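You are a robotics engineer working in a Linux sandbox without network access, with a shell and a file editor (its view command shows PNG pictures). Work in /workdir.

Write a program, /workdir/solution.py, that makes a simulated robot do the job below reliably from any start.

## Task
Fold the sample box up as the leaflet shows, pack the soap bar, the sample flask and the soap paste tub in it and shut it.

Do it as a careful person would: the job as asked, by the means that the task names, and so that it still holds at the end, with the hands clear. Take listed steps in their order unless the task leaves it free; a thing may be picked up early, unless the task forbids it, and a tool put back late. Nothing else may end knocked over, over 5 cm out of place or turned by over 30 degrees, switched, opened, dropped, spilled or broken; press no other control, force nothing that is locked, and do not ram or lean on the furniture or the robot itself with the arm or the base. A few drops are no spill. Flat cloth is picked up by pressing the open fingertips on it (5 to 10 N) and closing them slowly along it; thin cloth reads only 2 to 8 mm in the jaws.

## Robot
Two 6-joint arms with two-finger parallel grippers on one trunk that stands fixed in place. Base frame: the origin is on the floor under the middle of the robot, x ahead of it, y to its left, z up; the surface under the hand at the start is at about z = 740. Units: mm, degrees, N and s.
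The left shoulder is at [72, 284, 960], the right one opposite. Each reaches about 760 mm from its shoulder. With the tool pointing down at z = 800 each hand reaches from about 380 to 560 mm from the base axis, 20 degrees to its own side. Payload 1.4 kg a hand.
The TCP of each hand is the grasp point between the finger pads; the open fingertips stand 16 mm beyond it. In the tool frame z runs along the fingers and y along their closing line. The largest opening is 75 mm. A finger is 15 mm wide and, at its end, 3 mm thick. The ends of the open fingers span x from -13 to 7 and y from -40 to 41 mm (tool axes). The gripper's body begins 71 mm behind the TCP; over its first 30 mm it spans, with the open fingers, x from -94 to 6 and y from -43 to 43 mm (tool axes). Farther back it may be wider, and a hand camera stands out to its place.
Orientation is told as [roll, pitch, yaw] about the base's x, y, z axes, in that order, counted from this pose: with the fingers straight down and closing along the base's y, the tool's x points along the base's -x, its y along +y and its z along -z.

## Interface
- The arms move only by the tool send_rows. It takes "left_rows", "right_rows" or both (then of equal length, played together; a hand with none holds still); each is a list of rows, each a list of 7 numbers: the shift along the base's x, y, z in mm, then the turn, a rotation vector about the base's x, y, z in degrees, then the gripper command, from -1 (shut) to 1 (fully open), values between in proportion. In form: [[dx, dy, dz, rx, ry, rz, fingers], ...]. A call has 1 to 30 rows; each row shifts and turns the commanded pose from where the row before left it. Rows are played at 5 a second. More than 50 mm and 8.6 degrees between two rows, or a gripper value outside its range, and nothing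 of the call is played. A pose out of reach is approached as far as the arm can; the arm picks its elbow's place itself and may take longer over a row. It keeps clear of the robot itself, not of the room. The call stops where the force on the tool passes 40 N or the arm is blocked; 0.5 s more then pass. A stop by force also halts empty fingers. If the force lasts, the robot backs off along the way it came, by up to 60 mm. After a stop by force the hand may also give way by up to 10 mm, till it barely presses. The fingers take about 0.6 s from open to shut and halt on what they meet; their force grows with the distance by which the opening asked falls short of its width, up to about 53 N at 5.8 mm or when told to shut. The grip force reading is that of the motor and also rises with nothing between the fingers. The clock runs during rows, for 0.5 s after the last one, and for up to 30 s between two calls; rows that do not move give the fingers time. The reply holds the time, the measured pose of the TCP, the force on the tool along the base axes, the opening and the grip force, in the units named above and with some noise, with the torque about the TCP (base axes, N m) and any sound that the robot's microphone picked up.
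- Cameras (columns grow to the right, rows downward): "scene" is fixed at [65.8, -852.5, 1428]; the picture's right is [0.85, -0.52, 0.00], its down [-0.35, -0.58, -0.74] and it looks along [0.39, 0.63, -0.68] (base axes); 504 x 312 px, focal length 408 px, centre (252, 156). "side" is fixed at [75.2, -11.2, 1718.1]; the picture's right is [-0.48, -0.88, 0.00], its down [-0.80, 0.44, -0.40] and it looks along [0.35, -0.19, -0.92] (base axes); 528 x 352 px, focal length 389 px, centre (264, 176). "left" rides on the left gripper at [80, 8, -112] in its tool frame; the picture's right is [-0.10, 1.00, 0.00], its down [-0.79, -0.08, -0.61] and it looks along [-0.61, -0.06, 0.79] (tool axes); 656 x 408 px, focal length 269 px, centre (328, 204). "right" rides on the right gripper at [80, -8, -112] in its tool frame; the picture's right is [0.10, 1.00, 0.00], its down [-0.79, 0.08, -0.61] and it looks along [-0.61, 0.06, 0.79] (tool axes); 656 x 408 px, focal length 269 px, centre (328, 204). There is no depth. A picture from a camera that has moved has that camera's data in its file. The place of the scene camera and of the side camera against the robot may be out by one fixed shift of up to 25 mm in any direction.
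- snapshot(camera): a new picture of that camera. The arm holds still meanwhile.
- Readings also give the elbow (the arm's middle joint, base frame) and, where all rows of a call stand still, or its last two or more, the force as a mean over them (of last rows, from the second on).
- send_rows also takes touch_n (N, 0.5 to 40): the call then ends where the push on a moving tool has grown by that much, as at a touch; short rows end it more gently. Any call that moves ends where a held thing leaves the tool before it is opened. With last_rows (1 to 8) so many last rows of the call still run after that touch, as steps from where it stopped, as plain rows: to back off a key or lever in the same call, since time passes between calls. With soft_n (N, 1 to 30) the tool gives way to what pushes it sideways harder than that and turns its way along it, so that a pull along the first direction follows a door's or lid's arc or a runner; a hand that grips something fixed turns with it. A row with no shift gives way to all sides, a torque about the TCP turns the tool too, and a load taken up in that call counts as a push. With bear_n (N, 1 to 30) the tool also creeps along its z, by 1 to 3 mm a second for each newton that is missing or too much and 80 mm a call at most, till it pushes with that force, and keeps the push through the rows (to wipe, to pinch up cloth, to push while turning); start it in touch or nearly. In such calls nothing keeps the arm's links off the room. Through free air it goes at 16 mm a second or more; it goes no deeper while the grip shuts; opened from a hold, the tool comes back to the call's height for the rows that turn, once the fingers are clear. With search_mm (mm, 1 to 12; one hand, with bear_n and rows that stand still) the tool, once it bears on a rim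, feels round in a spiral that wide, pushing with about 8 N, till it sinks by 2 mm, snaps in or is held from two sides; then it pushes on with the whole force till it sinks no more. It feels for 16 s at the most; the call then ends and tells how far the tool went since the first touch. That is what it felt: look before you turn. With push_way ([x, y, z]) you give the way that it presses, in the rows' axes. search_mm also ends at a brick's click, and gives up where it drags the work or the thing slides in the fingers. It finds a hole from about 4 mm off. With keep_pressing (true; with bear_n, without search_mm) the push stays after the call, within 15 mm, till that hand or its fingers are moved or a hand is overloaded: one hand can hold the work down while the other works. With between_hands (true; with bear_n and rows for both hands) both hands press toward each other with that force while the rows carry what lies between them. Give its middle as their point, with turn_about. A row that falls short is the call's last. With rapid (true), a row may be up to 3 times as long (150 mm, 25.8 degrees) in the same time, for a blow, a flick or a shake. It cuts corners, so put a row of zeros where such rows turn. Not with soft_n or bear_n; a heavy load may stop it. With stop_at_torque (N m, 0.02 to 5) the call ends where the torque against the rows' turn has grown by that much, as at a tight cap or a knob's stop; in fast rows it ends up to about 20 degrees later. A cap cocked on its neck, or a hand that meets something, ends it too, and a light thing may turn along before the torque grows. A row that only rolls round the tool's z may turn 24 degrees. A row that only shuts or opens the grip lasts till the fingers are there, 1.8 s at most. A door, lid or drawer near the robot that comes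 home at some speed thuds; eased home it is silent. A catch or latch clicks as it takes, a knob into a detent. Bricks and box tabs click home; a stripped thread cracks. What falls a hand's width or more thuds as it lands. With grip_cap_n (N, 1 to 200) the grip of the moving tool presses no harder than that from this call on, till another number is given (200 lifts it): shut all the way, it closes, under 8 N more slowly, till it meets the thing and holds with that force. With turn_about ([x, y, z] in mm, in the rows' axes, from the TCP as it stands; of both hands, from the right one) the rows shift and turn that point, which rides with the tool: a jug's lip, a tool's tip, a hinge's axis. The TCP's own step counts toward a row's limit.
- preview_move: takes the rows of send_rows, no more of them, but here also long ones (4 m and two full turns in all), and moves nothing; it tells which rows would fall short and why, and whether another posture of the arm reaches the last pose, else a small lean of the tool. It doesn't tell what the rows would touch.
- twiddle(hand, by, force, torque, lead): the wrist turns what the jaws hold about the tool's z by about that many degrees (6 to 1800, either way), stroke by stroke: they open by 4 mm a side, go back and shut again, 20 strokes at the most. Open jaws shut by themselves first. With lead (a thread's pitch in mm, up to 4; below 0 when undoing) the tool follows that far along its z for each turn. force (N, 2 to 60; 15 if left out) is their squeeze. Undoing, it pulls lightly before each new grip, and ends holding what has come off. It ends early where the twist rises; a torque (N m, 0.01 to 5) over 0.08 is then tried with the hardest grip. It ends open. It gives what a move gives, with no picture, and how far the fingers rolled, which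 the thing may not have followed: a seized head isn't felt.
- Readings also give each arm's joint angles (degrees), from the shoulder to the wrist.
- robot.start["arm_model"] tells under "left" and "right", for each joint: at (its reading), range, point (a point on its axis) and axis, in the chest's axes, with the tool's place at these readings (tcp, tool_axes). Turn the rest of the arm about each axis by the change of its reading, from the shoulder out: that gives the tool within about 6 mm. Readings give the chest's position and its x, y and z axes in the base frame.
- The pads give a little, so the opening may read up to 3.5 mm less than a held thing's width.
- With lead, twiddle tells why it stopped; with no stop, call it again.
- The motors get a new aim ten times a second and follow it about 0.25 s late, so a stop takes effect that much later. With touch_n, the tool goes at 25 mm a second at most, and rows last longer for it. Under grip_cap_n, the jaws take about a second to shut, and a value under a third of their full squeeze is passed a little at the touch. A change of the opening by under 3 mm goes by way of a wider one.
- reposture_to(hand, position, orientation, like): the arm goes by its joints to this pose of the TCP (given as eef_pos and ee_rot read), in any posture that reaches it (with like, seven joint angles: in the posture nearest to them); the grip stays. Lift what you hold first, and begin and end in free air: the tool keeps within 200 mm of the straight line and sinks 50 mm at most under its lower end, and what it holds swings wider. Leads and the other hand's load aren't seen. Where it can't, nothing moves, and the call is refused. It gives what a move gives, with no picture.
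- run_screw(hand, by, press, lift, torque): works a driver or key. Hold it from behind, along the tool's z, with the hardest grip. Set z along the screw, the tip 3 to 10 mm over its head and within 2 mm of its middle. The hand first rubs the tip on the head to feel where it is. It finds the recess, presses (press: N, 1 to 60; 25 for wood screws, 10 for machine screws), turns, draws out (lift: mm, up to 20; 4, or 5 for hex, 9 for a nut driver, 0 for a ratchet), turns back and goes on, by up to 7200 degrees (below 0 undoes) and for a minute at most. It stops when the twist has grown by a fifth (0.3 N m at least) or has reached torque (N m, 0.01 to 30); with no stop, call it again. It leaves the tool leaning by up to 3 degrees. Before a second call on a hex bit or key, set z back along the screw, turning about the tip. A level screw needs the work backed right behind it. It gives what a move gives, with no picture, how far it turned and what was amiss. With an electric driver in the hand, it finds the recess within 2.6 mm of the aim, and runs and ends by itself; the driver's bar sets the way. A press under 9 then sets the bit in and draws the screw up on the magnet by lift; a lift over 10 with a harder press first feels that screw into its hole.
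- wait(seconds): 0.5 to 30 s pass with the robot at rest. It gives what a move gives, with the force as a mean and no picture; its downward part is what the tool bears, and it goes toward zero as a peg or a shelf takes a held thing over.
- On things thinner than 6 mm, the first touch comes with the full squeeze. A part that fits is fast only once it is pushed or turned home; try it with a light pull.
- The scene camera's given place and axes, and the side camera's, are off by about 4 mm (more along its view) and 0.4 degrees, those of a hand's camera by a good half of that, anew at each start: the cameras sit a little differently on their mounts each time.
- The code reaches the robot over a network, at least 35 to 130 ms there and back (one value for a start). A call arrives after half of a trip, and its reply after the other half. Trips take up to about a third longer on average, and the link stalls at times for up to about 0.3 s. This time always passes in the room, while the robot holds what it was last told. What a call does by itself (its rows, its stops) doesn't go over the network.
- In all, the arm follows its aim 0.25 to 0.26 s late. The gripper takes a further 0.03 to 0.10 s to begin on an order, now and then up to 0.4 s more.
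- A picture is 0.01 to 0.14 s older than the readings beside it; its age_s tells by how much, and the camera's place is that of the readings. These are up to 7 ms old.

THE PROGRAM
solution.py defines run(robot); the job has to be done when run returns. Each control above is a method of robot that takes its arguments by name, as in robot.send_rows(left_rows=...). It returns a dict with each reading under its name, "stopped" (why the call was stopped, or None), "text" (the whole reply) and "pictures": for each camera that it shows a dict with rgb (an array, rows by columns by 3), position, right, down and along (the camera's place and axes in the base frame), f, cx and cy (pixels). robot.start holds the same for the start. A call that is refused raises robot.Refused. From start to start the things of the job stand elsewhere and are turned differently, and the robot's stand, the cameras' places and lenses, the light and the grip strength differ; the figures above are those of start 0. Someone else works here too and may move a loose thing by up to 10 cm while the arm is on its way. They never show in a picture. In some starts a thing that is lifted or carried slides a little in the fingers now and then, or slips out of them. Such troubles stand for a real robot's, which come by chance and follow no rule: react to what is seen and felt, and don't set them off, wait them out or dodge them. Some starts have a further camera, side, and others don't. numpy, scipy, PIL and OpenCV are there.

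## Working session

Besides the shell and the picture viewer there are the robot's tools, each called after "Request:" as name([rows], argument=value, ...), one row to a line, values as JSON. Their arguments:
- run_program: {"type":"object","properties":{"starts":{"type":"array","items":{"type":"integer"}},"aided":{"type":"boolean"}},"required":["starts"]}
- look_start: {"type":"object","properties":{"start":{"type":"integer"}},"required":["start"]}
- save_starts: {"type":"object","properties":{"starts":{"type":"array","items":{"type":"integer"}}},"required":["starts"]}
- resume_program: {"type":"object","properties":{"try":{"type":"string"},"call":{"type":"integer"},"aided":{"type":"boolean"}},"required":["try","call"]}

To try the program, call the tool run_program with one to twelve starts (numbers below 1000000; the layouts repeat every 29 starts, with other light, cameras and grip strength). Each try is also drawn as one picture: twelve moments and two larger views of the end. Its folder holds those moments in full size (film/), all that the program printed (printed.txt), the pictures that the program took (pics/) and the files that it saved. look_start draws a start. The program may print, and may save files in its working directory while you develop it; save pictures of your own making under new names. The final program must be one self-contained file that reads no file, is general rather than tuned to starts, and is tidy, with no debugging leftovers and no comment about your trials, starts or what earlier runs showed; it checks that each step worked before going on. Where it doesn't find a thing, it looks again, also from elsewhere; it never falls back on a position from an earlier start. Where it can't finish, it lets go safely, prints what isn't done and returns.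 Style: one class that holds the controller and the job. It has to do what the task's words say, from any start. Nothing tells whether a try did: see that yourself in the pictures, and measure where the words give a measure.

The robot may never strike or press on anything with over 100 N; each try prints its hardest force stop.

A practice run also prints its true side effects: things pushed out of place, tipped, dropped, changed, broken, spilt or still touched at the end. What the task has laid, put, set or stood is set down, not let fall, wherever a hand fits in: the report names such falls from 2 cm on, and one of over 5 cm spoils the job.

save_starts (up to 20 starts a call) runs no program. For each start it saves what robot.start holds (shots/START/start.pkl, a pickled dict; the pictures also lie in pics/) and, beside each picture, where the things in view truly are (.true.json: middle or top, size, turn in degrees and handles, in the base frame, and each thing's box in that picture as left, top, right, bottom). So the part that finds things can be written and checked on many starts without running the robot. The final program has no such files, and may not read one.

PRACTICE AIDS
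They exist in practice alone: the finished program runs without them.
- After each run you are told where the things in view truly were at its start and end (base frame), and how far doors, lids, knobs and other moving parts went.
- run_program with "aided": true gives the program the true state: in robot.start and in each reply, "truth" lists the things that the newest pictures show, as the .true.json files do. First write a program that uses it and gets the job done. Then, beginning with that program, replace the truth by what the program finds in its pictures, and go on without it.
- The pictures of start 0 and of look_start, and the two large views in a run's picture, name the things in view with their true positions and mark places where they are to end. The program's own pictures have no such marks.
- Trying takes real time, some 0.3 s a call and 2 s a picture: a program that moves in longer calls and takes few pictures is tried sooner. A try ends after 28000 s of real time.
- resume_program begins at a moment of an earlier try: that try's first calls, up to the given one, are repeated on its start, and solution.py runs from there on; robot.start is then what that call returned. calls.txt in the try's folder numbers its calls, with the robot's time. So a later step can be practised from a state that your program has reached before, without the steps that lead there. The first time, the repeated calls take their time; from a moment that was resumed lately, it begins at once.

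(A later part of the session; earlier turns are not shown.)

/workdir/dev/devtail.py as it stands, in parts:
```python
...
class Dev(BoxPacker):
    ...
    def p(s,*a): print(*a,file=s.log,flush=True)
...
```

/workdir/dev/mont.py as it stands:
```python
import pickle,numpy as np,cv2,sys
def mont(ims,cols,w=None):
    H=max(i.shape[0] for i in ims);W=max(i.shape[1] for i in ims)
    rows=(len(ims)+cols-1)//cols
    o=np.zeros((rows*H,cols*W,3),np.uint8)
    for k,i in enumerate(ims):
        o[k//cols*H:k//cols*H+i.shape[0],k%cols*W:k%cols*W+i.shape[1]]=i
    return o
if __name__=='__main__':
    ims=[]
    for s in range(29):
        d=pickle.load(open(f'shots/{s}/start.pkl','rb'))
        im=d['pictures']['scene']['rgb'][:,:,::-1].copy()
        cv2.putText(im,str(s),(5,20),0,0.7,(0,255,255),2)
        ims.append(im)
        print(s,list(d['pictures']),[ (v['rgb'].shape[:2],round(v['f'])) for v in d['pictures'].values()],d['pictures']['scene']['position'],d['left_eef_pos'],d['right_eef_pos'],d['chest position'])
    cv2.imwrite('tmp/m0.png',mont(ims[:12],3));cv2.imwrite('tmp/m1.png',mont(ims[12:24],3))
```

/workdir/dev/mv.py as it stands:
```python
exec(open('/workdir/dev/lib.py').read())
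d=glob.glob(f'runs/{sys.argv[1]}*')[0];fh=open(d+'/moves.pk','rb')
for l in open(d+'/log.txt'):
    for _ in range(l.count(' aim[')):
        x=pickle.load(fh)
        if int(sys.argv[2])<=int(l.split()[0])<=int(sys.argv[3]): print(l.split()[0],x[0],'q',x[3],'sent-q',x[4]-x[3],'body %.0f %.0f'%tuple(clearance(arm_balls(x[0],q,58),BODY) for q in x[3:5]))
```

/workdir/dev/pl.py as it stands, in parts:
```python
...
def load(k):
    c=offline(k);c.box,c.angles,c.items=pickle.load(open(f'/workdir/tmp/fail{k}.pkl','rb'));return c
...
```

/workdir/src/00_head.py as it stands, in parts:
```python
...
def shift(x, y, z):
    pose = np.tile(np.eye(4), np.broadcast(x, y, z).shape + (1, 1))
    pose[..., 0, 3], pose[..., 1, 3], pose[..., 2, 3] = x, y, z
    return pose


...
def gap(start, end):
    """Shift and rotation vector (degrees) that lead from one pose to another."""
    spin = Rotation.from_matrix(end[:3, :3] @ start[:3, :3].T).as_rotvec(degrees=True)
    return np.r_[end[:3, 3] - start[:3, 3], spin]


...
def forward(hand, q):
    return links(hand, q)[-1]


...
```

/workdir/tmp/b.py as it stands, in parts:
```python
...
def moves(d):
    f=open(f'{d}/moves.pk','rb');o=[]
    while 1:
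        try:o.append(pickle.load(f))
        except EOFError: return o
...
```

Request:
run_program(starts=[48,35], aided=true)

```text
start 48: the program ran to its end; ended at 182 s after 74 calls; force stops 0; side effects: none; picture: runs/090_start48/film.png
truly, at the start (base frame, mm): sample box middle [384.0, 181.0, 741.0], turned 38.0 degrees; soap bar middle [526.0, -97.0, 751.0], turned -21.0 degrees; sample box inside top [383.0, 182.0, 743.0], turned 38.0 degrees; sample flask middle [717.0, 26.0, 750.0], turned -179.0 degrees; soap paste tub middle [593.0, -3.0, 750.0], turned 114.0 degrees; sample box left front ear middle [359.0, 25.0, 741.0], turned to -0.0 degrees (shut 90.0, open 0.0); sample box back wall middle [319.0, 265.0, 741.0], turned to -0.0 degrees (shut 90.0, open 0.0); sample box left side middle [293.0, 109.0, 741.0], turned to 0.0 degrees (shut 90.0, open 0.0); sample box left back ear middle [228.0, 193.0, 741.0], turned to 0.0 degrees (shut 90.0, open 0.0); sample box front wall middle [450.0, 97.0, 741.0], turned to -0.0 degrees (shut 90.0, open 0.0); sample box right side middle [476.0, 252.0, 741.0], turned to 0.0 degrees (shut 90.0, open 0.0); sample box right back ear middle [411.0, 335.0, 741.0], turned to 0.0 degrees (shut 90.0, open 0.0); sample box wall top middle [467.0, 75.0, 741.0], turned to -0.0 degrees (shut 90.0, open 0.0); sample box lid middle [257.0, 344.0, 741.0], turned to 0.0 degrees (shut 90.0, open 0.0); sample box inner wall middle [484.0, 53.0, 741.0], turned to 0.0 degrees (shut 90.0, open 0.0); sample box left lid wing middle [171.0, 281.0, 741.0], turned to 0.0 degrees (shut 90.0, open 0.0)
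truly, at the end (base frame, mm): sample box middle [384.0, 181.0, 741.0], turned 38.0 degrees; soap bar middle [526.0, -97.0, 751.0], turned -21.0 degrees; sample box inside top [383.0, 182.0, 743.0], turned 38.0 degrees; sample flask middle [715.0, 27.0, 750.0], turned -179.0 degrees; soap paste tub middle [593.0, -3.0, 750.0], turned 114.0 degrees; sample box lid middle [257.0, 344.0, 741.0], turned to 0.0 degrees (shut 90.0, open 0.0); sample box back wall middle [319.0, 265.0, 741.0], turned to -0.0 degrees (shut 90.0, open 0.0); sample box right lid wing middle [338.0, 412.0, 741.0], turned to 0.0 degrees (shut 90.0, open 0.0); sample box lid flap middle [197.0, 420.0, 741.0], turned to 0.0 degrees (shut 90.0, open 0.0); sample box left lid wing middle [171.0, 281.0, 741.0], turned to 0.0 degrees (shut 90.0, open 0.0); sample box right back ear middle [411.0, 335.0, 741.0], turned to 0.0 degrees (shut 90.0, open 0.0); sample box left back ear middle [228.0, 193.0, 741.0], turned to 0.0 degrees (shut 90.0, open 0.0); sample box right side middle [476.0, 252.0, 741.0], turned to 0.0 degrees (shut 90.0, open 0.0); sample box left side middle [293.0, 109.0, 741.0], turned to 0.0 degrees (shut 90.0, open 0.0); box folding leaflet middle [637.0, 340.0, 873.0], turned -44.0 degrees; sample box front wall middle [450.0, 97.0, 741.0], turned to -0.0 degrees (shut 90.0, open 0.0)
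truly, parts that move: sample box left front ear turns from 90 (shut) to 0 (open) degrees: -0 at the start, -0 to -0 on the way, -0 at the end; sample box back wall turns from 90 (shut) to 0 (open) degrees: -0 at the start, -0 to -0 on the way, -0 at the end; sample box left side turns from 90 (shut) to 0 (open) degrees: 0 at the start, 0 to 0 on the way, 0 at the end; sample box left back ear turns from 90 (shut) to 0 (open) degrees: 0 at the start, 0 to 0 on the way, 0 at the end; sample box front wall turns from 90 (shut) to 0 (open) degrees: -0 at the start, -0 to -0 on the way, -0 at the end; sample box right side turns from 90 (shut) to 0 (open) degrees: 0 at the start, 0 to 0 on the way, 0 at the end; sample box right back ear turns from 90 (shut) to 0 (open) degrees: 0 at the start, 0 to 0 on the way, 0 at the end; sample box wall top turns from 90 (shut) to 0 (open) degrees: -0 at the start, -0 to -0 on the way, -0 at the end

start 35: the program ran to its end; ended at 187 s after 75 calls; force stops 0; side effects: none; picture: runs/090_start35/film.png
truly, at the start (base frame, mm): sample box middle [421.0, 28.0, 741.0], turned 46.0 degrees; soap bar middle [612.0, -209.0, 751.0], turned 79.0 degrees; sample box inside top [420.0, 30.0, 743.0], turned 46.0 degrees; sample flask middle [637.0, -32.0, 750.0], turned -75.0 degrees; soap paste tub middle [725.0, -109.0, 750.0], turned 119.0 degrees; sample box back wall middle [345.0, 102.0, 741.0], turned to -0.0 degrees (shut 90.0, open 0.0); sample box lid middle [272.0, 173.0, 741.0], turned to 0.0 degrees (shut 90.0, open 0.0); sample box left back ear middle [264.0, 19.0, 741.0], turned to 0.0 degrees (shut 90.0, open 0.0); sample box left lid wing middle [196.0, 99.0, 741.0], turned to 0.0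 degrees (shut 90.0, open 0.0); sample box right back ear middle [426.0, 185.0, 741.0], turned to 0.0 degrees (shut 90.0, open 0.0); sample box right lid wing middle [344.0, 251.0, 741.0], turned to 0.0 degrees (shut 90.0, open 0.0); sample box left side middle [340.0, -55.0, 741.0], turned to 0.0 degrees (shut 90.0, open 0.0); sample box lid flap middle [203.0, 240.0, 741.0], turned to 0.0 degrees (shut 90.0, open 0.0); sample box left front ear middle [417.0, -130.0, 741.0], turned to -0.0 degrees (shut 90.0, open 0.0); sample box right side middle [502.0, 112.0, 741.0], turned to 0.0 degrees (shut 90.0, open 0.0); sample box front wall middle [497.0, -46.0, 741.0], turned to -0.0 degrees (shut 90.0, open 0.0)
truly, at the end (base frame, mm): sample box middle [421.0, 28.0, 741.0], turned 46.0 degrees; soap bar middle [612.0, -209.0, 751.0], turned 79.0 degrees; sample box inside top [420.0, 30.0, 743.0], turned 46.0 degrees; sample flask middle [637.0, -32.0, 750.0], turned -75.0 degrees; soap paste tub middle [721.0, -110.0, 750.0], turned 119.0 degrees; sample box right lid wing middle [344.0, 251.0, 741.0], turned to 0.0 degrees (shut 90.0, open 0.0); sample box lid flap middle [203.0, 240.0, 741.0], turned to 0.0 degrees (shut 90.0, open 0.0); sample box lid middle [272.0, 173.0, 741.0], turned to 0.0 degrees (shut 90.0, open 0.0); sample box right back ear middle [426.0, 185.0, 741.0], turned to 0.0 degrees (shut 90.0, open 0.0); box folding leaflet middle [598.0, 297.0, 873.0], turned -44.0 degrees; sample box back wall middle [345.0, 102.0, 741.0], turned to -0.0 degrees (shut 90.0, open 0.0); sample box left front ear middle [417.0, -130.0, 741.0], turned to -0.0 degrees (shut 90.0, open 0.0); sample box left lid wing middle [196.0, 99.0, 741.0], turned to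 0.0 degrees (shut 90.0, open 0.0); sample box left side middle [340.0, -55.0, 741.0], turned to 0.0 degrees (shut 90.0, open 0.0)
truly, parts that move: sample box back wall turns from 90 (shut) to 0 (open) degrees: -0 at the start, -0 to -0 on the way, -0 at the end; sample box lid turns from 90 (shut) to 0 (open) degrees: 0 at the start, 0 to 0 on the way, 0 at the end; sample box left back ear turns from 90 (shut) to 0 (open) degrees: 0 at the start, 0 to 0 on the way, 0 at the end; sample box left lid wing turns from 90 (shut) to 0 (open) degrees: 0 at the start, 0 to 0 on the way, 0 at the end; sample box right back ear turns from 90 (shut) to 0 (open) degrees: 0 at the start, 0 to 0 on the way, 0 at the end; sample box right lid wing turns from 90 (shut) to 0 (open) degrees: 0 at the start, 0 to 0 on the way, 0 at the end; sample box left side turns from 90 (shut) to 0 (open) degrees: 0 at the start, 0 to 0 on the way, 0 at the end; sample box lid flap turns from 90 (shut) to 0 (open) degrees: 0 at the start, 0 to 0 on the way, 0 at the end
```

```bash
cd /workdir; for s in 48 35; do awk '/== STEP/{n++} n>=1' runs/090_start$s/log.txt | sed "s/  */ /g;s/\[ /[/g;s/ \]/]/g;s/ aim//" | grep -v ' w7[45]\.\|look' | cut -c1-140 | head -16; done
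```

```text
== STEP 1 sample flask 720.8602768873603
 sample sample flask 1.00 [-2.8 4.2 0.5]
 way left cost 26.22 base [167.9 -322.6 21.] z [0.3 -0.8 -0.6] x [0.7 0.6 -0.4]
45 131.4 L[163 -319 55] e[-6.4 -1.4 -3.5] F[-3 7 2] w0.0 g44 
 chks sample flask 0.75 [-2.8 4.2 0.5] [-0.8 1.5 0.5] [-2.1 3.5 0.5]
47 133.5 L[163 -319 31] e[-4.2 -4.1 5.3] F[-2 4 3] w0.0 g45 
48 134.5 L[163 -319 31] e[0.4 -2. 4.3] F[0 -1 2] w0.0 g45 
49 135.5 L[163 -319 31] e[0.5 -1. 1.6] F[1 -1 2] w0.0 g45 
50 137.4 L[163 -319 25] e[-0.9 1.7 -4.3] F[-2 2 5] w0.0 g45 
51 138.5 L[163 -319 25] e[-0.9 1.7 -4.1] F[-1 1 5] w0.0 g45 
54 141.4 L[162 -319 23] e[0. 0. 0.] F[0 0 0] w0.0 g44 
!! the arm could not press there
56 143.4 L[157 -306 33] e[-1.3 1.8 -6.5] F[3 -7 -4] w0.0 g44 ask(716 27 750 y-179 t0)
57 148.5 L[18 189 311] e[0.2 1.2 2.3] F[0 -2 2] w0.0 g44 
== STEP 1 sample flask 717.3130308290936
 sample sample flask 0.97 [-2.8 3.7 0.5]
== STEP 1 soap paste tub 693.569074023127
 sample soap paste tub 1.00 [2.2 2.1 0.5]
 way right cost 25.22 base [113.9 -314. 21.] z [0.5 -0.5 -0.7] x [0.4 0.9 -0.4]
47 141.0 R[109 -314 55] e[-1.6 5.5 -4.4] F[-9 5 0] w0.0 g45 
 chks soap paste tub 1.00 [2.2 2.1 0.5] [3. 3.5 0.5] [3. 3.5 0.5]
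49 142.9 R[109 -314 31] e[0.9 3.8 2.1] F[-1 0 2] w0.0 g44 
50 143.9 R[109 -314 31] e[-0.7 2.2 1.1] F[-3 2 1] w0.0 g45 
51 145.9 R[109 -314 25] e[-2.6 2.9 -3.9] F[-5 4 6] w0.0 g45 tub(725 -109 750 y118 t0)
52 146.7 R[109 -314 25] e[-2.9 3.2 -4.8] F[-2 1 6] w0.0 g44 tub(726 -109 750 y118 t0)
53 147.4 R[109 -314 25] e[-3.3 3.2 -5.8] F[-6 4 9] w0.0 g44 
54 148.2 R[109 -314 25] e[-3.2 3.1 -6.8] F[-5 4 11] w0.0 g44 
57 151.1 R[109 -311 22] e[0. 0. 0.] F[0 1 0] w0.0 g44 
!! the arm could not press there
59 153.1 R[100 -302 35] e[-0.4 2.3 -4.4] F[8 -6 -2] w0.0 g45 tub(722 -110 750 y119 t0)
60 157.8 R[-357 -162 312] e[-0.9 0.5 1.8] F[2 -1 3] w0.0 g44 
== STEP 1 soap paste tub 694.3805359414404
```

```bash
cd /workdir; grep -h " stop" runs/090*/log.txt | cut -c1-220; python3 dev/mv.py 090_start35 50 54; python3 dev/mv.py 090_start48 49 51; cat dev/blk.py; grep -h " stop" runs/08[3-7]*/log.txt | grep blocked | wc -l
```

```text
55 stop in row 1 (right hand): the arm was blocked; the commanded pose is now the measured one w74.9 g0 w0.0 g44 tub(727 -109 750 y118 t0)
70 stop in row 1 (right hand): the arm was blocked (hand on something outside); the commanded pose is now the measured one w74.9 g0 w0.0 g43 
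52 stop in row 1 (left hand): the arm was blocked (hand on something outside); the commanded pose is now the measured one w0.0 g45 w74.8 g0 
69 stop in row 1 (left hand): the arm was blocked (hand on something outside); the commanded pose is now the measured one w0.1 g42 w74.8 g0 
50 right q [14.5 73.8 44.3 18.4 98.9 71.2] sent-q [-0.4  2.7 -2.2  1.4  1.   0.9] body 47 49
51 right q [14.5 75.  43.9 18.3 98.9 71.3] sent-q [-0.4  3.5 -0.5  1.6  1.1  0.3] body 48 50
52 right q [14.5 75.  43.9 18.3 99.  71.4] sent-q [-0.4  4.3  0.   3.3  1.1 -0. ] body 48 51
53 right q [14.5 75.1 44.  18.3 98.9 71.3] sent-q [-0.4  5.1  0.5  5.   1.3 -0.2] body 48 51
54 right q [14.5 75.3 43.8 18.3 99.  71.5] sent-q [-0.4  5.7  1.2  6.7  1.3 -0.7] body 48 51
49 left q [ 24.2  74.9  50.4  -0.   84.8 -64.3] sent-q [-0.4  1.9  0.6  1.3  0.4 -0.5] body 40 41
50 left q [ 24.1  76.   50.3  -0.   84.7 -64.4] sent-q [-0.3  3.   0.5  2.1  0.3  0. ] body 40 42
51 left q [ 24.2  75.9  50.5  -0.2  84.8 -64.3] sent-q [-0.3  3.8  0.7  4.   0.1  0.2] body 40 42
exec(open('/workdir/dev/lib.py').read())
R=[]
for f in sorted(glob.glob('runs/03[24568]*/moves.pk')):
  fh=open(f,'rb')
  while 1:
    try: x=pickle.load(fh)
    except EOFError: break
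    h=x[0];g=gap(forward(h,x[3])@shift(0,0,-16),forward(h,x[4])@shift(0,0,-16))
    R.append((np.linalg.norm(g[:3]).round(),np.linalg.norm(g[3:]).round(1),f[5:8],h,x[4]-x[3],x[6]))
for r in sorted(R,key=lambda r:-r[0])[:6]: print(*r)
c=offline(18);c.box=on_table(342,124,45)
for h,P,at in (('right',c.box@frame(ori((.64,0,-.77),(-.4,-.9,-.3)),(45,45,3)),0),):
  q=joints_for(h,P);L=links(h,q)
  for F in (13,16.6,20):
    d=np.degrees(joint_torque(h,L,P[:3,3],-F*EZ)/STIFFNESS);g=gap(P@shift(0,0,-16),forward(h,q+d)@shift(0,0,-16));print(F,d,np.linalg.norm(g[:3]),np.linalg.norm(g[3:]))
s=c.lift_stroke('inner wall',45)
for t in (30,35,40,45):
    P=c.box@s.bases[2]@lift_pose(t,45)@[g for g in s.grips if abs((s.bases[2]@g)[0,2]-.17)<.03 and (s.bases[2]@g)[0,0]<0][0];h='left';q=joints_for(h,P);L=links(h,q)
    d=np.degrees(joint_torque(h,L,(c.box@s.bases[2])[:3,3],-23*EZ)/STIFFNESS);g=gap(P@shift(0,0,-16),forward(h,q+d)@shift(0,0,-16));print(t,d,np.linalg.norm(g[:3]),np.linalg.norm(g[3:]))
17
```

```bash
cd /workdir; cat > tmp/a.py <<'E'
exec(open('/workdir/dev/lib.py').read())
import re
T=lambda h,q:forward(h,q)@shift(0,0,-16)
ok=[]
for d in sorted(glob.glob('runs/08[4-9]*')+glob.glob('runs/090*')):
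    fh=open(d+'/moves.pk','rb');last={}
    for l in open(d+'/log.txt'):
        m=re.search(r'row (\d+) \((\w+) hand\): the arm was blocked',l)
        if m: print(d[5:],'row',m[1],'before:',*last.get(m[2],[])[-2:])
        for mm in re.finditer(r'[LR] aim\[(.*?)\] e\[(.*?)\] F\[(.*?)\]',l):
            x=pickle.load(fh);h=x[0];lead=np.linalg.norm(gap(T(h,x[3]),T(h,x[4]))[:3]);mv=np.linalg.norm(gap(T(h,x[2]),T(h,x[3]))[:3])
            F=np.linalg.norm(np.array(mm[3].split(),float))
            r=(round(lead),round(mv,1),round(F),round(x[6][2]),x[8]);p=last.setdefault(h,[])
            if p and lead>60 and lead-p[-1][0]>8: ok.append((r,round(lead-p[-1][0])))
            p.append(r)
print('ok (lead, moved, F, push, rows), growth');print(*sorted(ok,key=lambda o:o[0][1]/o[1])[:25]);print(*sorted(ok,key=lambda o:-o[0][0])[:12]);print(*sorted(ok,key=lambda o:o[0][2])[:12])
E
python3 tmp/a.py | sed 's/np.float64//g'
```

```text
084_start0 row 5 before: (16, (8.1), 8, 0, 2) (56, (6.5), 13, -3, 6)
084_start0 row 5 before: (11, (10.1), 9, 0, 2) (36, (8.1), 11, -3, 7)
084_start11 row 1 before: (73, (2.1), 23, -23, 1) (90, (4.6), 29, -30, 2)
084_start13 row 5 before: (12, (9.2), 6, -3, 6) (106, (9.5), 24, -20, 5)
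084_start2 row 13 before: (56, (0.5), 19, -23, 4) (56, (0.4), 19, -23, 1)
084_start2 row 13 before: (57, (0.9), 20, -23, 4) (57, (0.2), 19, -23, 1)
084_start2 row 13 before: (55, (0.9), 19, -23, 4) (57, (2.9), 17, -23, 1)
084_start3 row 13 before: (64, (0.9), 17, -23, 4) (64, (0.1), 17, -23, 1)
085_start1 row 5 before: (30, (6.2), 8, -3, 6) (118, (8.1), 23, -20, 5)
085_start17 row 1 before: (53, (0.2), 16, -23, 1) (115, (30.6), 17, -23, 13)
085_start2 row 5 before: (32, (4.8), 11, -3, 6) (115, (5.1), 20, -20, 5)
085_start23 row 5 before: (41, (8.3), 5, -3, 6) (124, (5.1), 18, -20, 5)
085_start23 row 5 before: (16, (6.8), 10, 0, 2) (40, (8.7), 4, -3, 6)
085_start4 row 5 before: (97, (2.1), 31, 0, 2) (111, (1.3), 33, -3, 7)
087_start31 row 2 before: (45, (7.4), 8, -3, 6) (85, (2.0), 12, -7, 2)
087_start41 row 2 before: (36, (9.6), 9, -3, 7) (77, (1.8), 12, -7, 2)
087_start52 row 2 before: (34, (6.7), 8, -3, 6) (74, (2.1), 10, -7, 2)
090_start35 row 1 before: (82, (1.1), 12, -7, 1) (102, (1.0), 13, -8, 1)
090_start35 row 1 before: (61, (0.7), 8, -5, 1) (80, (1.0), 9, -7, 1)
090_start48 row 1 before: (49, (11.6), 6, -3, 6) (68, (0.7), 5, -4, 1)
090_start48 row 1 before: (63, (1.2), 9, -4, 1) (82, (0.7), 13, -6, 1)
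ok (lead, moved, F, push, rows), growth
((89, (0.2), 10, -6, 1), 9) ((60, (0.4), 18, -23, 4), 12) ((72, (0.3), 6, -4, 1), 9) ((61, (0.7), 8, -5, 1), 20) ((89, (1.2), 19, -23, 4), 34) ((70, (1.5), 14, -10, 2), 41) ((68, (0.7), 5, -4, 1), 19) ((82, (0.7), 13, -6, 1), 19) ((95, (2.5), 16, -12, 3), 66) ((86, (1.3), 14, -12, 2), 34) ((95, (1.3), 15, -12, 2), 33) ((74, (1.0), 16, -10, 1), 24) ((60, (0.8), 21, -20, 2), 19) ((76, (2.2), 19, -12, 3), 52) ((63, (1.4), 14, -10, 2), 33) ((68, (1.7), 14, -10, 2), 40) ((115, (1.8), 17, -12, 2), 42) ((71, (1.4), 10, -7, 2), 32) ((77, (1.8), 12, -7, 2), 41) ((76, (1.8), 14, -7, 2), 41) ((107, (1.6), 14, -20, 2), 36) ((121, (3.8), 19, -20, 5), 85) ((121, (3.8), 16, -20, 5), 85) ((103, (1.7), 17, -12, 2), 38) ((62, (0.9), 23, -20, 2), 20)
((133, (5.2), 25, -20, 5), 95) ((129, (31.0), 20, -23, 13), 33) ((128, (8.8), 22, -20, 5), 92) ((127, (20.5), 26, -23, 13), 62) ((127, (23.6), 24, -23, 13), 74) ((125, (23.6), 27, -23, 13), 76) ((125, (25.6), 22, -23, 13), 30) ((124, (31.5), 25, -23, 13), 28) ((124, (5.1), 18, -20, 5), 83) ((124, (8.0), 21, -20, 5), 90) ((124, (15.3), 26, -23, 13), 29) ((123, (23.9), 22, -23, 13), 75)
((89, (21.7), 1, 0, 2), 15) ((79, (21.4), 1, 0, 3), 24) ((84, (18.4), 2, 0, 2), 8) ((87, (7.0), 3, 0, 2), 11) ((68, (0.7), 5, -4, 1), 19) ((81, (37.6), 6, -10, 4), 10) ((72, (0.3), 6, -4, 1), 9) ((63, (1.0), 6, -5, 1), 19) ((60, (22.7), 7, -5, 10), 24) ((76, (18.0), 7, 0, 4), 17) ((74, (15.2), 7, 0, 4), 15) ((68, (0.5), 7, -5, 1), 8)
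```

```bash
cd /workdir; cat > tmp/a.py <<'E'
exec(open('/workdir/dev/lib.py').read())
T=lambda h,q:forward(h,q)@shift(0,0,-16)
R=[]
for f in sorted(glob.glob('runs/0[6-9]*/moves.pk')):
    fh=open(f,'rb')
    while 1:
        try: x=pickle.load(fh)
        except EOFError: break
        h=x[0];g=gap(T(h,x[3]),T(h,x[4]))
        if np.linalg.norm(g[:3])>60 and np.any(x[6][:3]): R.append([np.linalg.norm(g[:3]),g[2],np.linalg.norm(g[3:]),*(x[4]-x[3]),np.linalg.norm(gap(T(h,x[2]),T(h,x[3]))[:3]),x[8],int(f[5:8])])
R=np.array(R)
print('lead z rot dq0..5 moved rows run')
for c in (0,1,4): print(R[np.argsort(-np.abs(R[:,c]))[:8]])
E
python3 tmp/a.py
```

```text
lead z rot dq0..5 moved rows run
[[ 132.9 -100.6   18.5   -0.3    9.2    5.4    3.4   -4.4    0.9    5.2    5.    84. ]
 [ 130.4  -90.4   23.5    0.     7.6    3.7   10.3  -11.9    3.4    3.3    1.    84. ]
 [ 130.4  -96.3   21.8    0.5    7.     4.6    9.5   -9.1    2.6    1.8    1.    84. ]
 [ 129.2  -94.6   20.9    0.8    7.1    4.9    8.4   -7.7    2.1   31.    13.    84. ]
 [ 128.6  -82.3   23.9   -0.1    6.2    3.3   13.9   -7.2    2.9    2.1    1.    84. ]
 [ 128.5  -72.2   25.1   -0.2    5.7    3.4   15.6   -6.7    2.7    2.7    1.    84. ]
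 [ 127.9  -98.7   17.6   -0.4    8.6    4.2    4.6   -0.3    1.2    8.8    5.    85. ]
 [ 127.1  -70.    24.6   -0.1    5.5    3.6   15.1   -6.5    3.1    3.3    1.    84. ]]
[[ 120.1 -108.9   17.6    2.2    6.6    5.3    3.8   10.    -1.7    3.6    2.    85. ]
 [ 121.9 -107.7   18.9    2.5    6.5    4.9    5.8   10.    -2.1    2.7    2.    85. ]
 [ 120.6 -106.6   16.6   -0.1    8.8    2.8   -2.8  -15.2    3.9    2.2    1.    87. ]
 [ 118.1 -105.6   19.2   -0.5    7.8    2.9    1.5   15.9   -2.5    3.9    3.    80. ]
 [ 119.1 -105.    15.7    0.     9.     2.7   -2.6  -14.1    3.8   27.4   13.    87. ]
 [ 115.6 -104.9   16.4    1.7    7.3    3.5    5.1    7.3   -2.9    2.6    2.    85. ]
 [ 111.5 -104.8   11.3    5.     8.9    3.7   -7.    10.1    0.7    1.3    7.    85. ]
 [ 119.6 -104.7   18.     1.9    7.1    3.8    6.7    7.    -2.7    4.7    2.    85. ]]
[[ 107.6  -93.5   13.    -0.4   10.     3.9   -1.     0.6    0.4    4.9    2.    69. ]
 [ 107.4  -93.9   12.8   -0.2   10.     4.2   -1.4    0.9    0.2    3.     2.    68. ]
 [  89.7  -71.5   11.6    0.     9.7    5.4   -3.4    0.1    0.5    4.6    2.    84. ]
 [ 110.4  -99.7   10.6    0.9    9.7    2.8   -5.6   -9.2    2.3   32.    13.    87. ]
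 [ 112.6 -101.9   10.8    0.9    9.6    3.2   -6.1   -9.7    3.     2.1    1.    87. ]
 [ 106.1  -93.6    9.6    1.2    9.5    2.7   -3.6   -7.4    3.9   28.6   13.    87. ]
 [ 109.6  -96.8   10.2    1.1    9.4    3.2   -4.1   -8.2    4.     3.1    1.    87. ]
 [ 116.4  -82.6   17.4    0.6    9.3    3.5    4.3    2.4   -1.     5.6    4.    84. ]]
```

```bash
cd /workdir; wc -l src/*.py; cat src/10_motion.py
```

```text
   316 src/00_head.py
    67 src/03_vision.py
   174 src/04_box.py
    48 src/04s_samples.py
    88 src/05_strokes.py
     3 src/08_class.py
   164 src/10_motion.py
   197 src/20_calib.py
   109 src/25_track.py
   135 src/30_plan.py
   209 src/40_fold.py
    80 src/45_front.py
   117 src/47_pack.py
   133 src/48_lid.py
   161 src/60_job.py
     4 src/90_run.py
  2005 total
    def __init__(self, robot):
        self.robot = robot
        self.reading = robot.start
        self.box = None
        self.sightings = []
        self.angles = dict.fromkeys(PANELS, 0.0)
        self.room = []
        self.items = {}
        self.overbent = {}
        self.clicks = 0
        self.creased = self.locked = False
        self.fallen = set()
        self.whites = {}
        self.scene_shift = np.zeros(3)
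        self.variant = 0
        self.arms = {}
        for hand in HANDS:
            side = SIGN[hand]
            right = unit((-0.0975 * side, 0.9952, 0))
            down = unit(np.cross((-0.6091, -0.0597 * side, 0.7908), right))
            q = self.read_joints(hand)
            self.arms[hand] = SimpleNamespace(
                sent=self.read_pose(hand), aim=q, width=self.reading[hand + "_width"], way=np.zeros(6),
                trim=np.zeros(6), push=np.zeros(6), last=q, play=np.zeros(6), error=np.zeros(22), stand=np.eye(4), load=np.zeros((0, 3)), misses=[],
                mount=frame(np.c_[right, down, np.cross(right, down)], (79.6, 7.8 * side, -112.1 - TIP)))

    # ---- the arms

    def read_pose(self, hand):
        rotation = Rotation.from_euler("xyz", self.reading[hand + "_ee_rot"], degrees=True).as_matrix()
        return frame(rotation, self.reading[hand + "_eef_pos"]) @ DOWN

    def read_joints(self, hand):
        return joints_for(hand, self.read_pose(hand) @ shift(0, 0, TIP))

    @staticmethod
    def error_terms(hand, q, play):
        """How an arm's zero errors, give under weight and play enter its true joint angles."""
        load = weight_torque(hand, q) - (0, 9, 5, 0, 0, 0)
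        return np.c_[np.eye(6), np.diag(load)[:, 1:5], -np.diag(play)]

    def true_joints(self, hand):
        arm, q = self.arms[hand], self.read_joints(hand)
        return q + self.error_terms(hand, q, arm.play) @ arm.error[:16]

    def tip(self, hand):
        """Where the fingertips truly are."""
        return self.pose_at(hand, self.true_joints(hand))

    def aim(self, hand):
        """Where the fingertips were last sent."""
        return self.pose_at(hand, self.arms[hand].aim)

    def pose_at(self, hand, q):
        return self.arms[hand].stand @ forward(hand, q)

    def joints(self, hand, pose):
        return joints_for(hand, inverse(self.arms[hand].stand) @ pose)

    def row(self, hand, q, width, push):
        """The row that brings the true joints to q, leading each joint by its friction."""
        arm = self.arms[hand]
        arm.way = np.clip(arm.way + (q - arm.aim) / 0.2, -1, 1)
        arm.trim = arm.trim * np.exp(-np.abs(q - arm.aim) / 3)
        arm.aim, arm.width, arm.push = q, width, push
        weight = weight_torque(hand, q)
        lead = lead_for(hand, q, push[:3], push[3:])[0] + (FRICTION + LOAD_FRICTION * weight) * arm.way - SAG * weight + arm.trim
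        motor = q - self.error_terms(hand, q - arm.error[:6], arm.way) @ arm.error[:16] + lead
        motor = np.clip(motor, JOINT_RANGE[:, 0] + (1, 1, 18, 1, 1, 1), JOINT_RANGE[:, 1] - 1)
        pose = forward(hand, motor) @ shift(0, 0, -TIP)
        step = gap(arm.sent, pose)
        step /= max(1, np.linalg.norm(step[:3]) / 49.5, np.linalg.norm(step[3:]) / 8.5)
        arm.sent = nudge(arm.sent, step)
        return [*map(float, step), float(np.clip(width / 37.5 - 1, -1, 1))]

    def play(self, tracks, **options):
        """Plays lists of (joints, opening), one entry a row, for one hand or both together."""
        count = max(map(len, tracks.values()))
        for first in range(0, count, 30):
            rows = {hand + "_rows": [self.row(hand, *track[min(i, len(track) - 1)])
                                     for i in range(first, min(first + 30, count))]
                    for hand, track in tracks.items()}
            self.note(self.robot.send_rows(**rows, **options))
            if self.reading["stopped"] or "hand out of reach" in self.reading["text"]:
                self.recover(tracks)
                return False
        return True

    def recover(self, halted):
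        """Gives both arms a known command again after a stop; a hand that held still presses on as before."""
        for hand, arm in self.arms.items():
            arm.sent = self.read_pose(hand)
            try:
                self.note(self.robot.reposture_to(hand=hand, position=list(self.reading[hand + "_eef_pos"]),
                                                  orientation=list(self.reading[hand + "_ee_rot"])))
            except self.robot.Refused:
                pass
        for hand, arm in self.arms.items():
            push, arm.push = arm.push, np.zeros(6)
            arm.aim, arm.way = self.true_joints(hand), np.zeros(6)
            if hand not in halted and push[:3].any():
                self.bear(hand, push[:3])

    def note(self, reading):
        self.reading = reading
        self.clicks += sum(line.count("click") for line in reading["text"].splitlines() if "heard" in line)
        for hand, arm in self.arms.items():
            q = self.read_joints(hand)
            moved = np.abs(q - arm.last) > 0.15
            arm.play = np.clip(arm.play + moved * (q - arm.last) / 0.2, -1, 1)
            arm.last = np.where(moved, q, arm.last)

    def track(self, hand, poses, width=None, speed=60, push=(0, 0, 0), at=FREE):
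        """Rows along straight lines through fingertip poses, at a speed in mm a second.

        The push (N, at a place in the tool's axes) builds up evenly on the way.
        """
        arm = self.arms[hand]
        width, push = arm.width if width is None else width, np.r_[push, at]
        poses = [self.aim(hand), *poses]
        steps = [gap(a, b) for a, b in zip(poses, poses[1:])]
        times = np.cumsum([0] + [max(np.linalg.norm(s[:3]) * 5 / speed, np.linalg.norm(s[3:]) / min(6, speed / 8), 1e-3)
                                 for s in steps])
        count = np.ceil(max(times[-1], np.linalg.norm((push - arm.push)[:3]) / 4))
        rows = []
        for part in np.arange(1, count + 1) / count:
            i = min(np.searchsorted(times, part * times[-1]) - 1, len(steps) - 1)
            pose = nudge(poses[i], steps[i] * (part * times[-1] - times[i]) / (times[i + 1] - times[i]))
            rows.append((self.joints(hand, pose), width, arm.push + part * (push - arm.push)))
        return rows

    def move(self, hand, *poses, width=None, speed=60, push=(0, 0, 0), at=FREE, **options):
        return self.play({hand: self.track(hand, poses or [self.aim(hand)], width, speed, push, at)}, **options)

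    def bear(self, hand, push, at=FREE):
        """Builds a push up on the spot, in several calls, since a long command that moves nothing counts as a blocked arm."""
        _, share = lead_for(hand, self.arms[hand].aim, push, at)
        return all(self.move(hand, push=part, at=at) for part in np.linspace(self.arms[hand].push[:3], share * push, 5)[1:])

    def swing(self, hand, stops, width):
        """Takes an arm through sets of joint angles by turning all joints evenly."""
        arm, rows = self.arms[hand], []
        for start, end in zip([arm.aim, *stops], stops):
            fine = forward(hand, np.linspace(start, end, 6))
            steps = np.array([gap(a, b) for a, b in zip(fine, fine[1:])])
            count = 5 * max(np.linalg.norm(steps[:, :3], axis=1).max() / 32, np.linalg.norm(steps[:, 3:], axis=1).max() / 7.5)
            rows += [*np.linspace(start, end, int(count) + 2)[1:], end]
        return self.play({hand: [(q, width, np.zeros(6)) for q in rows]})

    def grip(self, hand, width, **options):
        self.play({hand: [(self.arms[hand].aim, width, self.arms[hand].push)]}, **options)

    def settle(self, hand, within=1.0, tries=3):
        """Trims the command, in free air, till the fingertips rest on their aim."""
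        arm = self.arms[hand]
        for _ in range(tries):
            if np.linalg.norm(gap(self.tip(hand), self.aim(hand))[:3]) < within:
                break
            miss = arm.aim - self.true_joints(hand)
            back = miss * np.sign(arm.way) < -0.1
            arm.trim = np.where(back, -0.15 * np.sign(miss), np.clip(arm.trim + 0.8 * miss, -3, 3))
            arm.way = np.where(np.abs(miss) > 0.1, np.sign(miss), arm.way)
            self.play({hand: [(arm.aim, arm.width, arm.push)] * 2})
```

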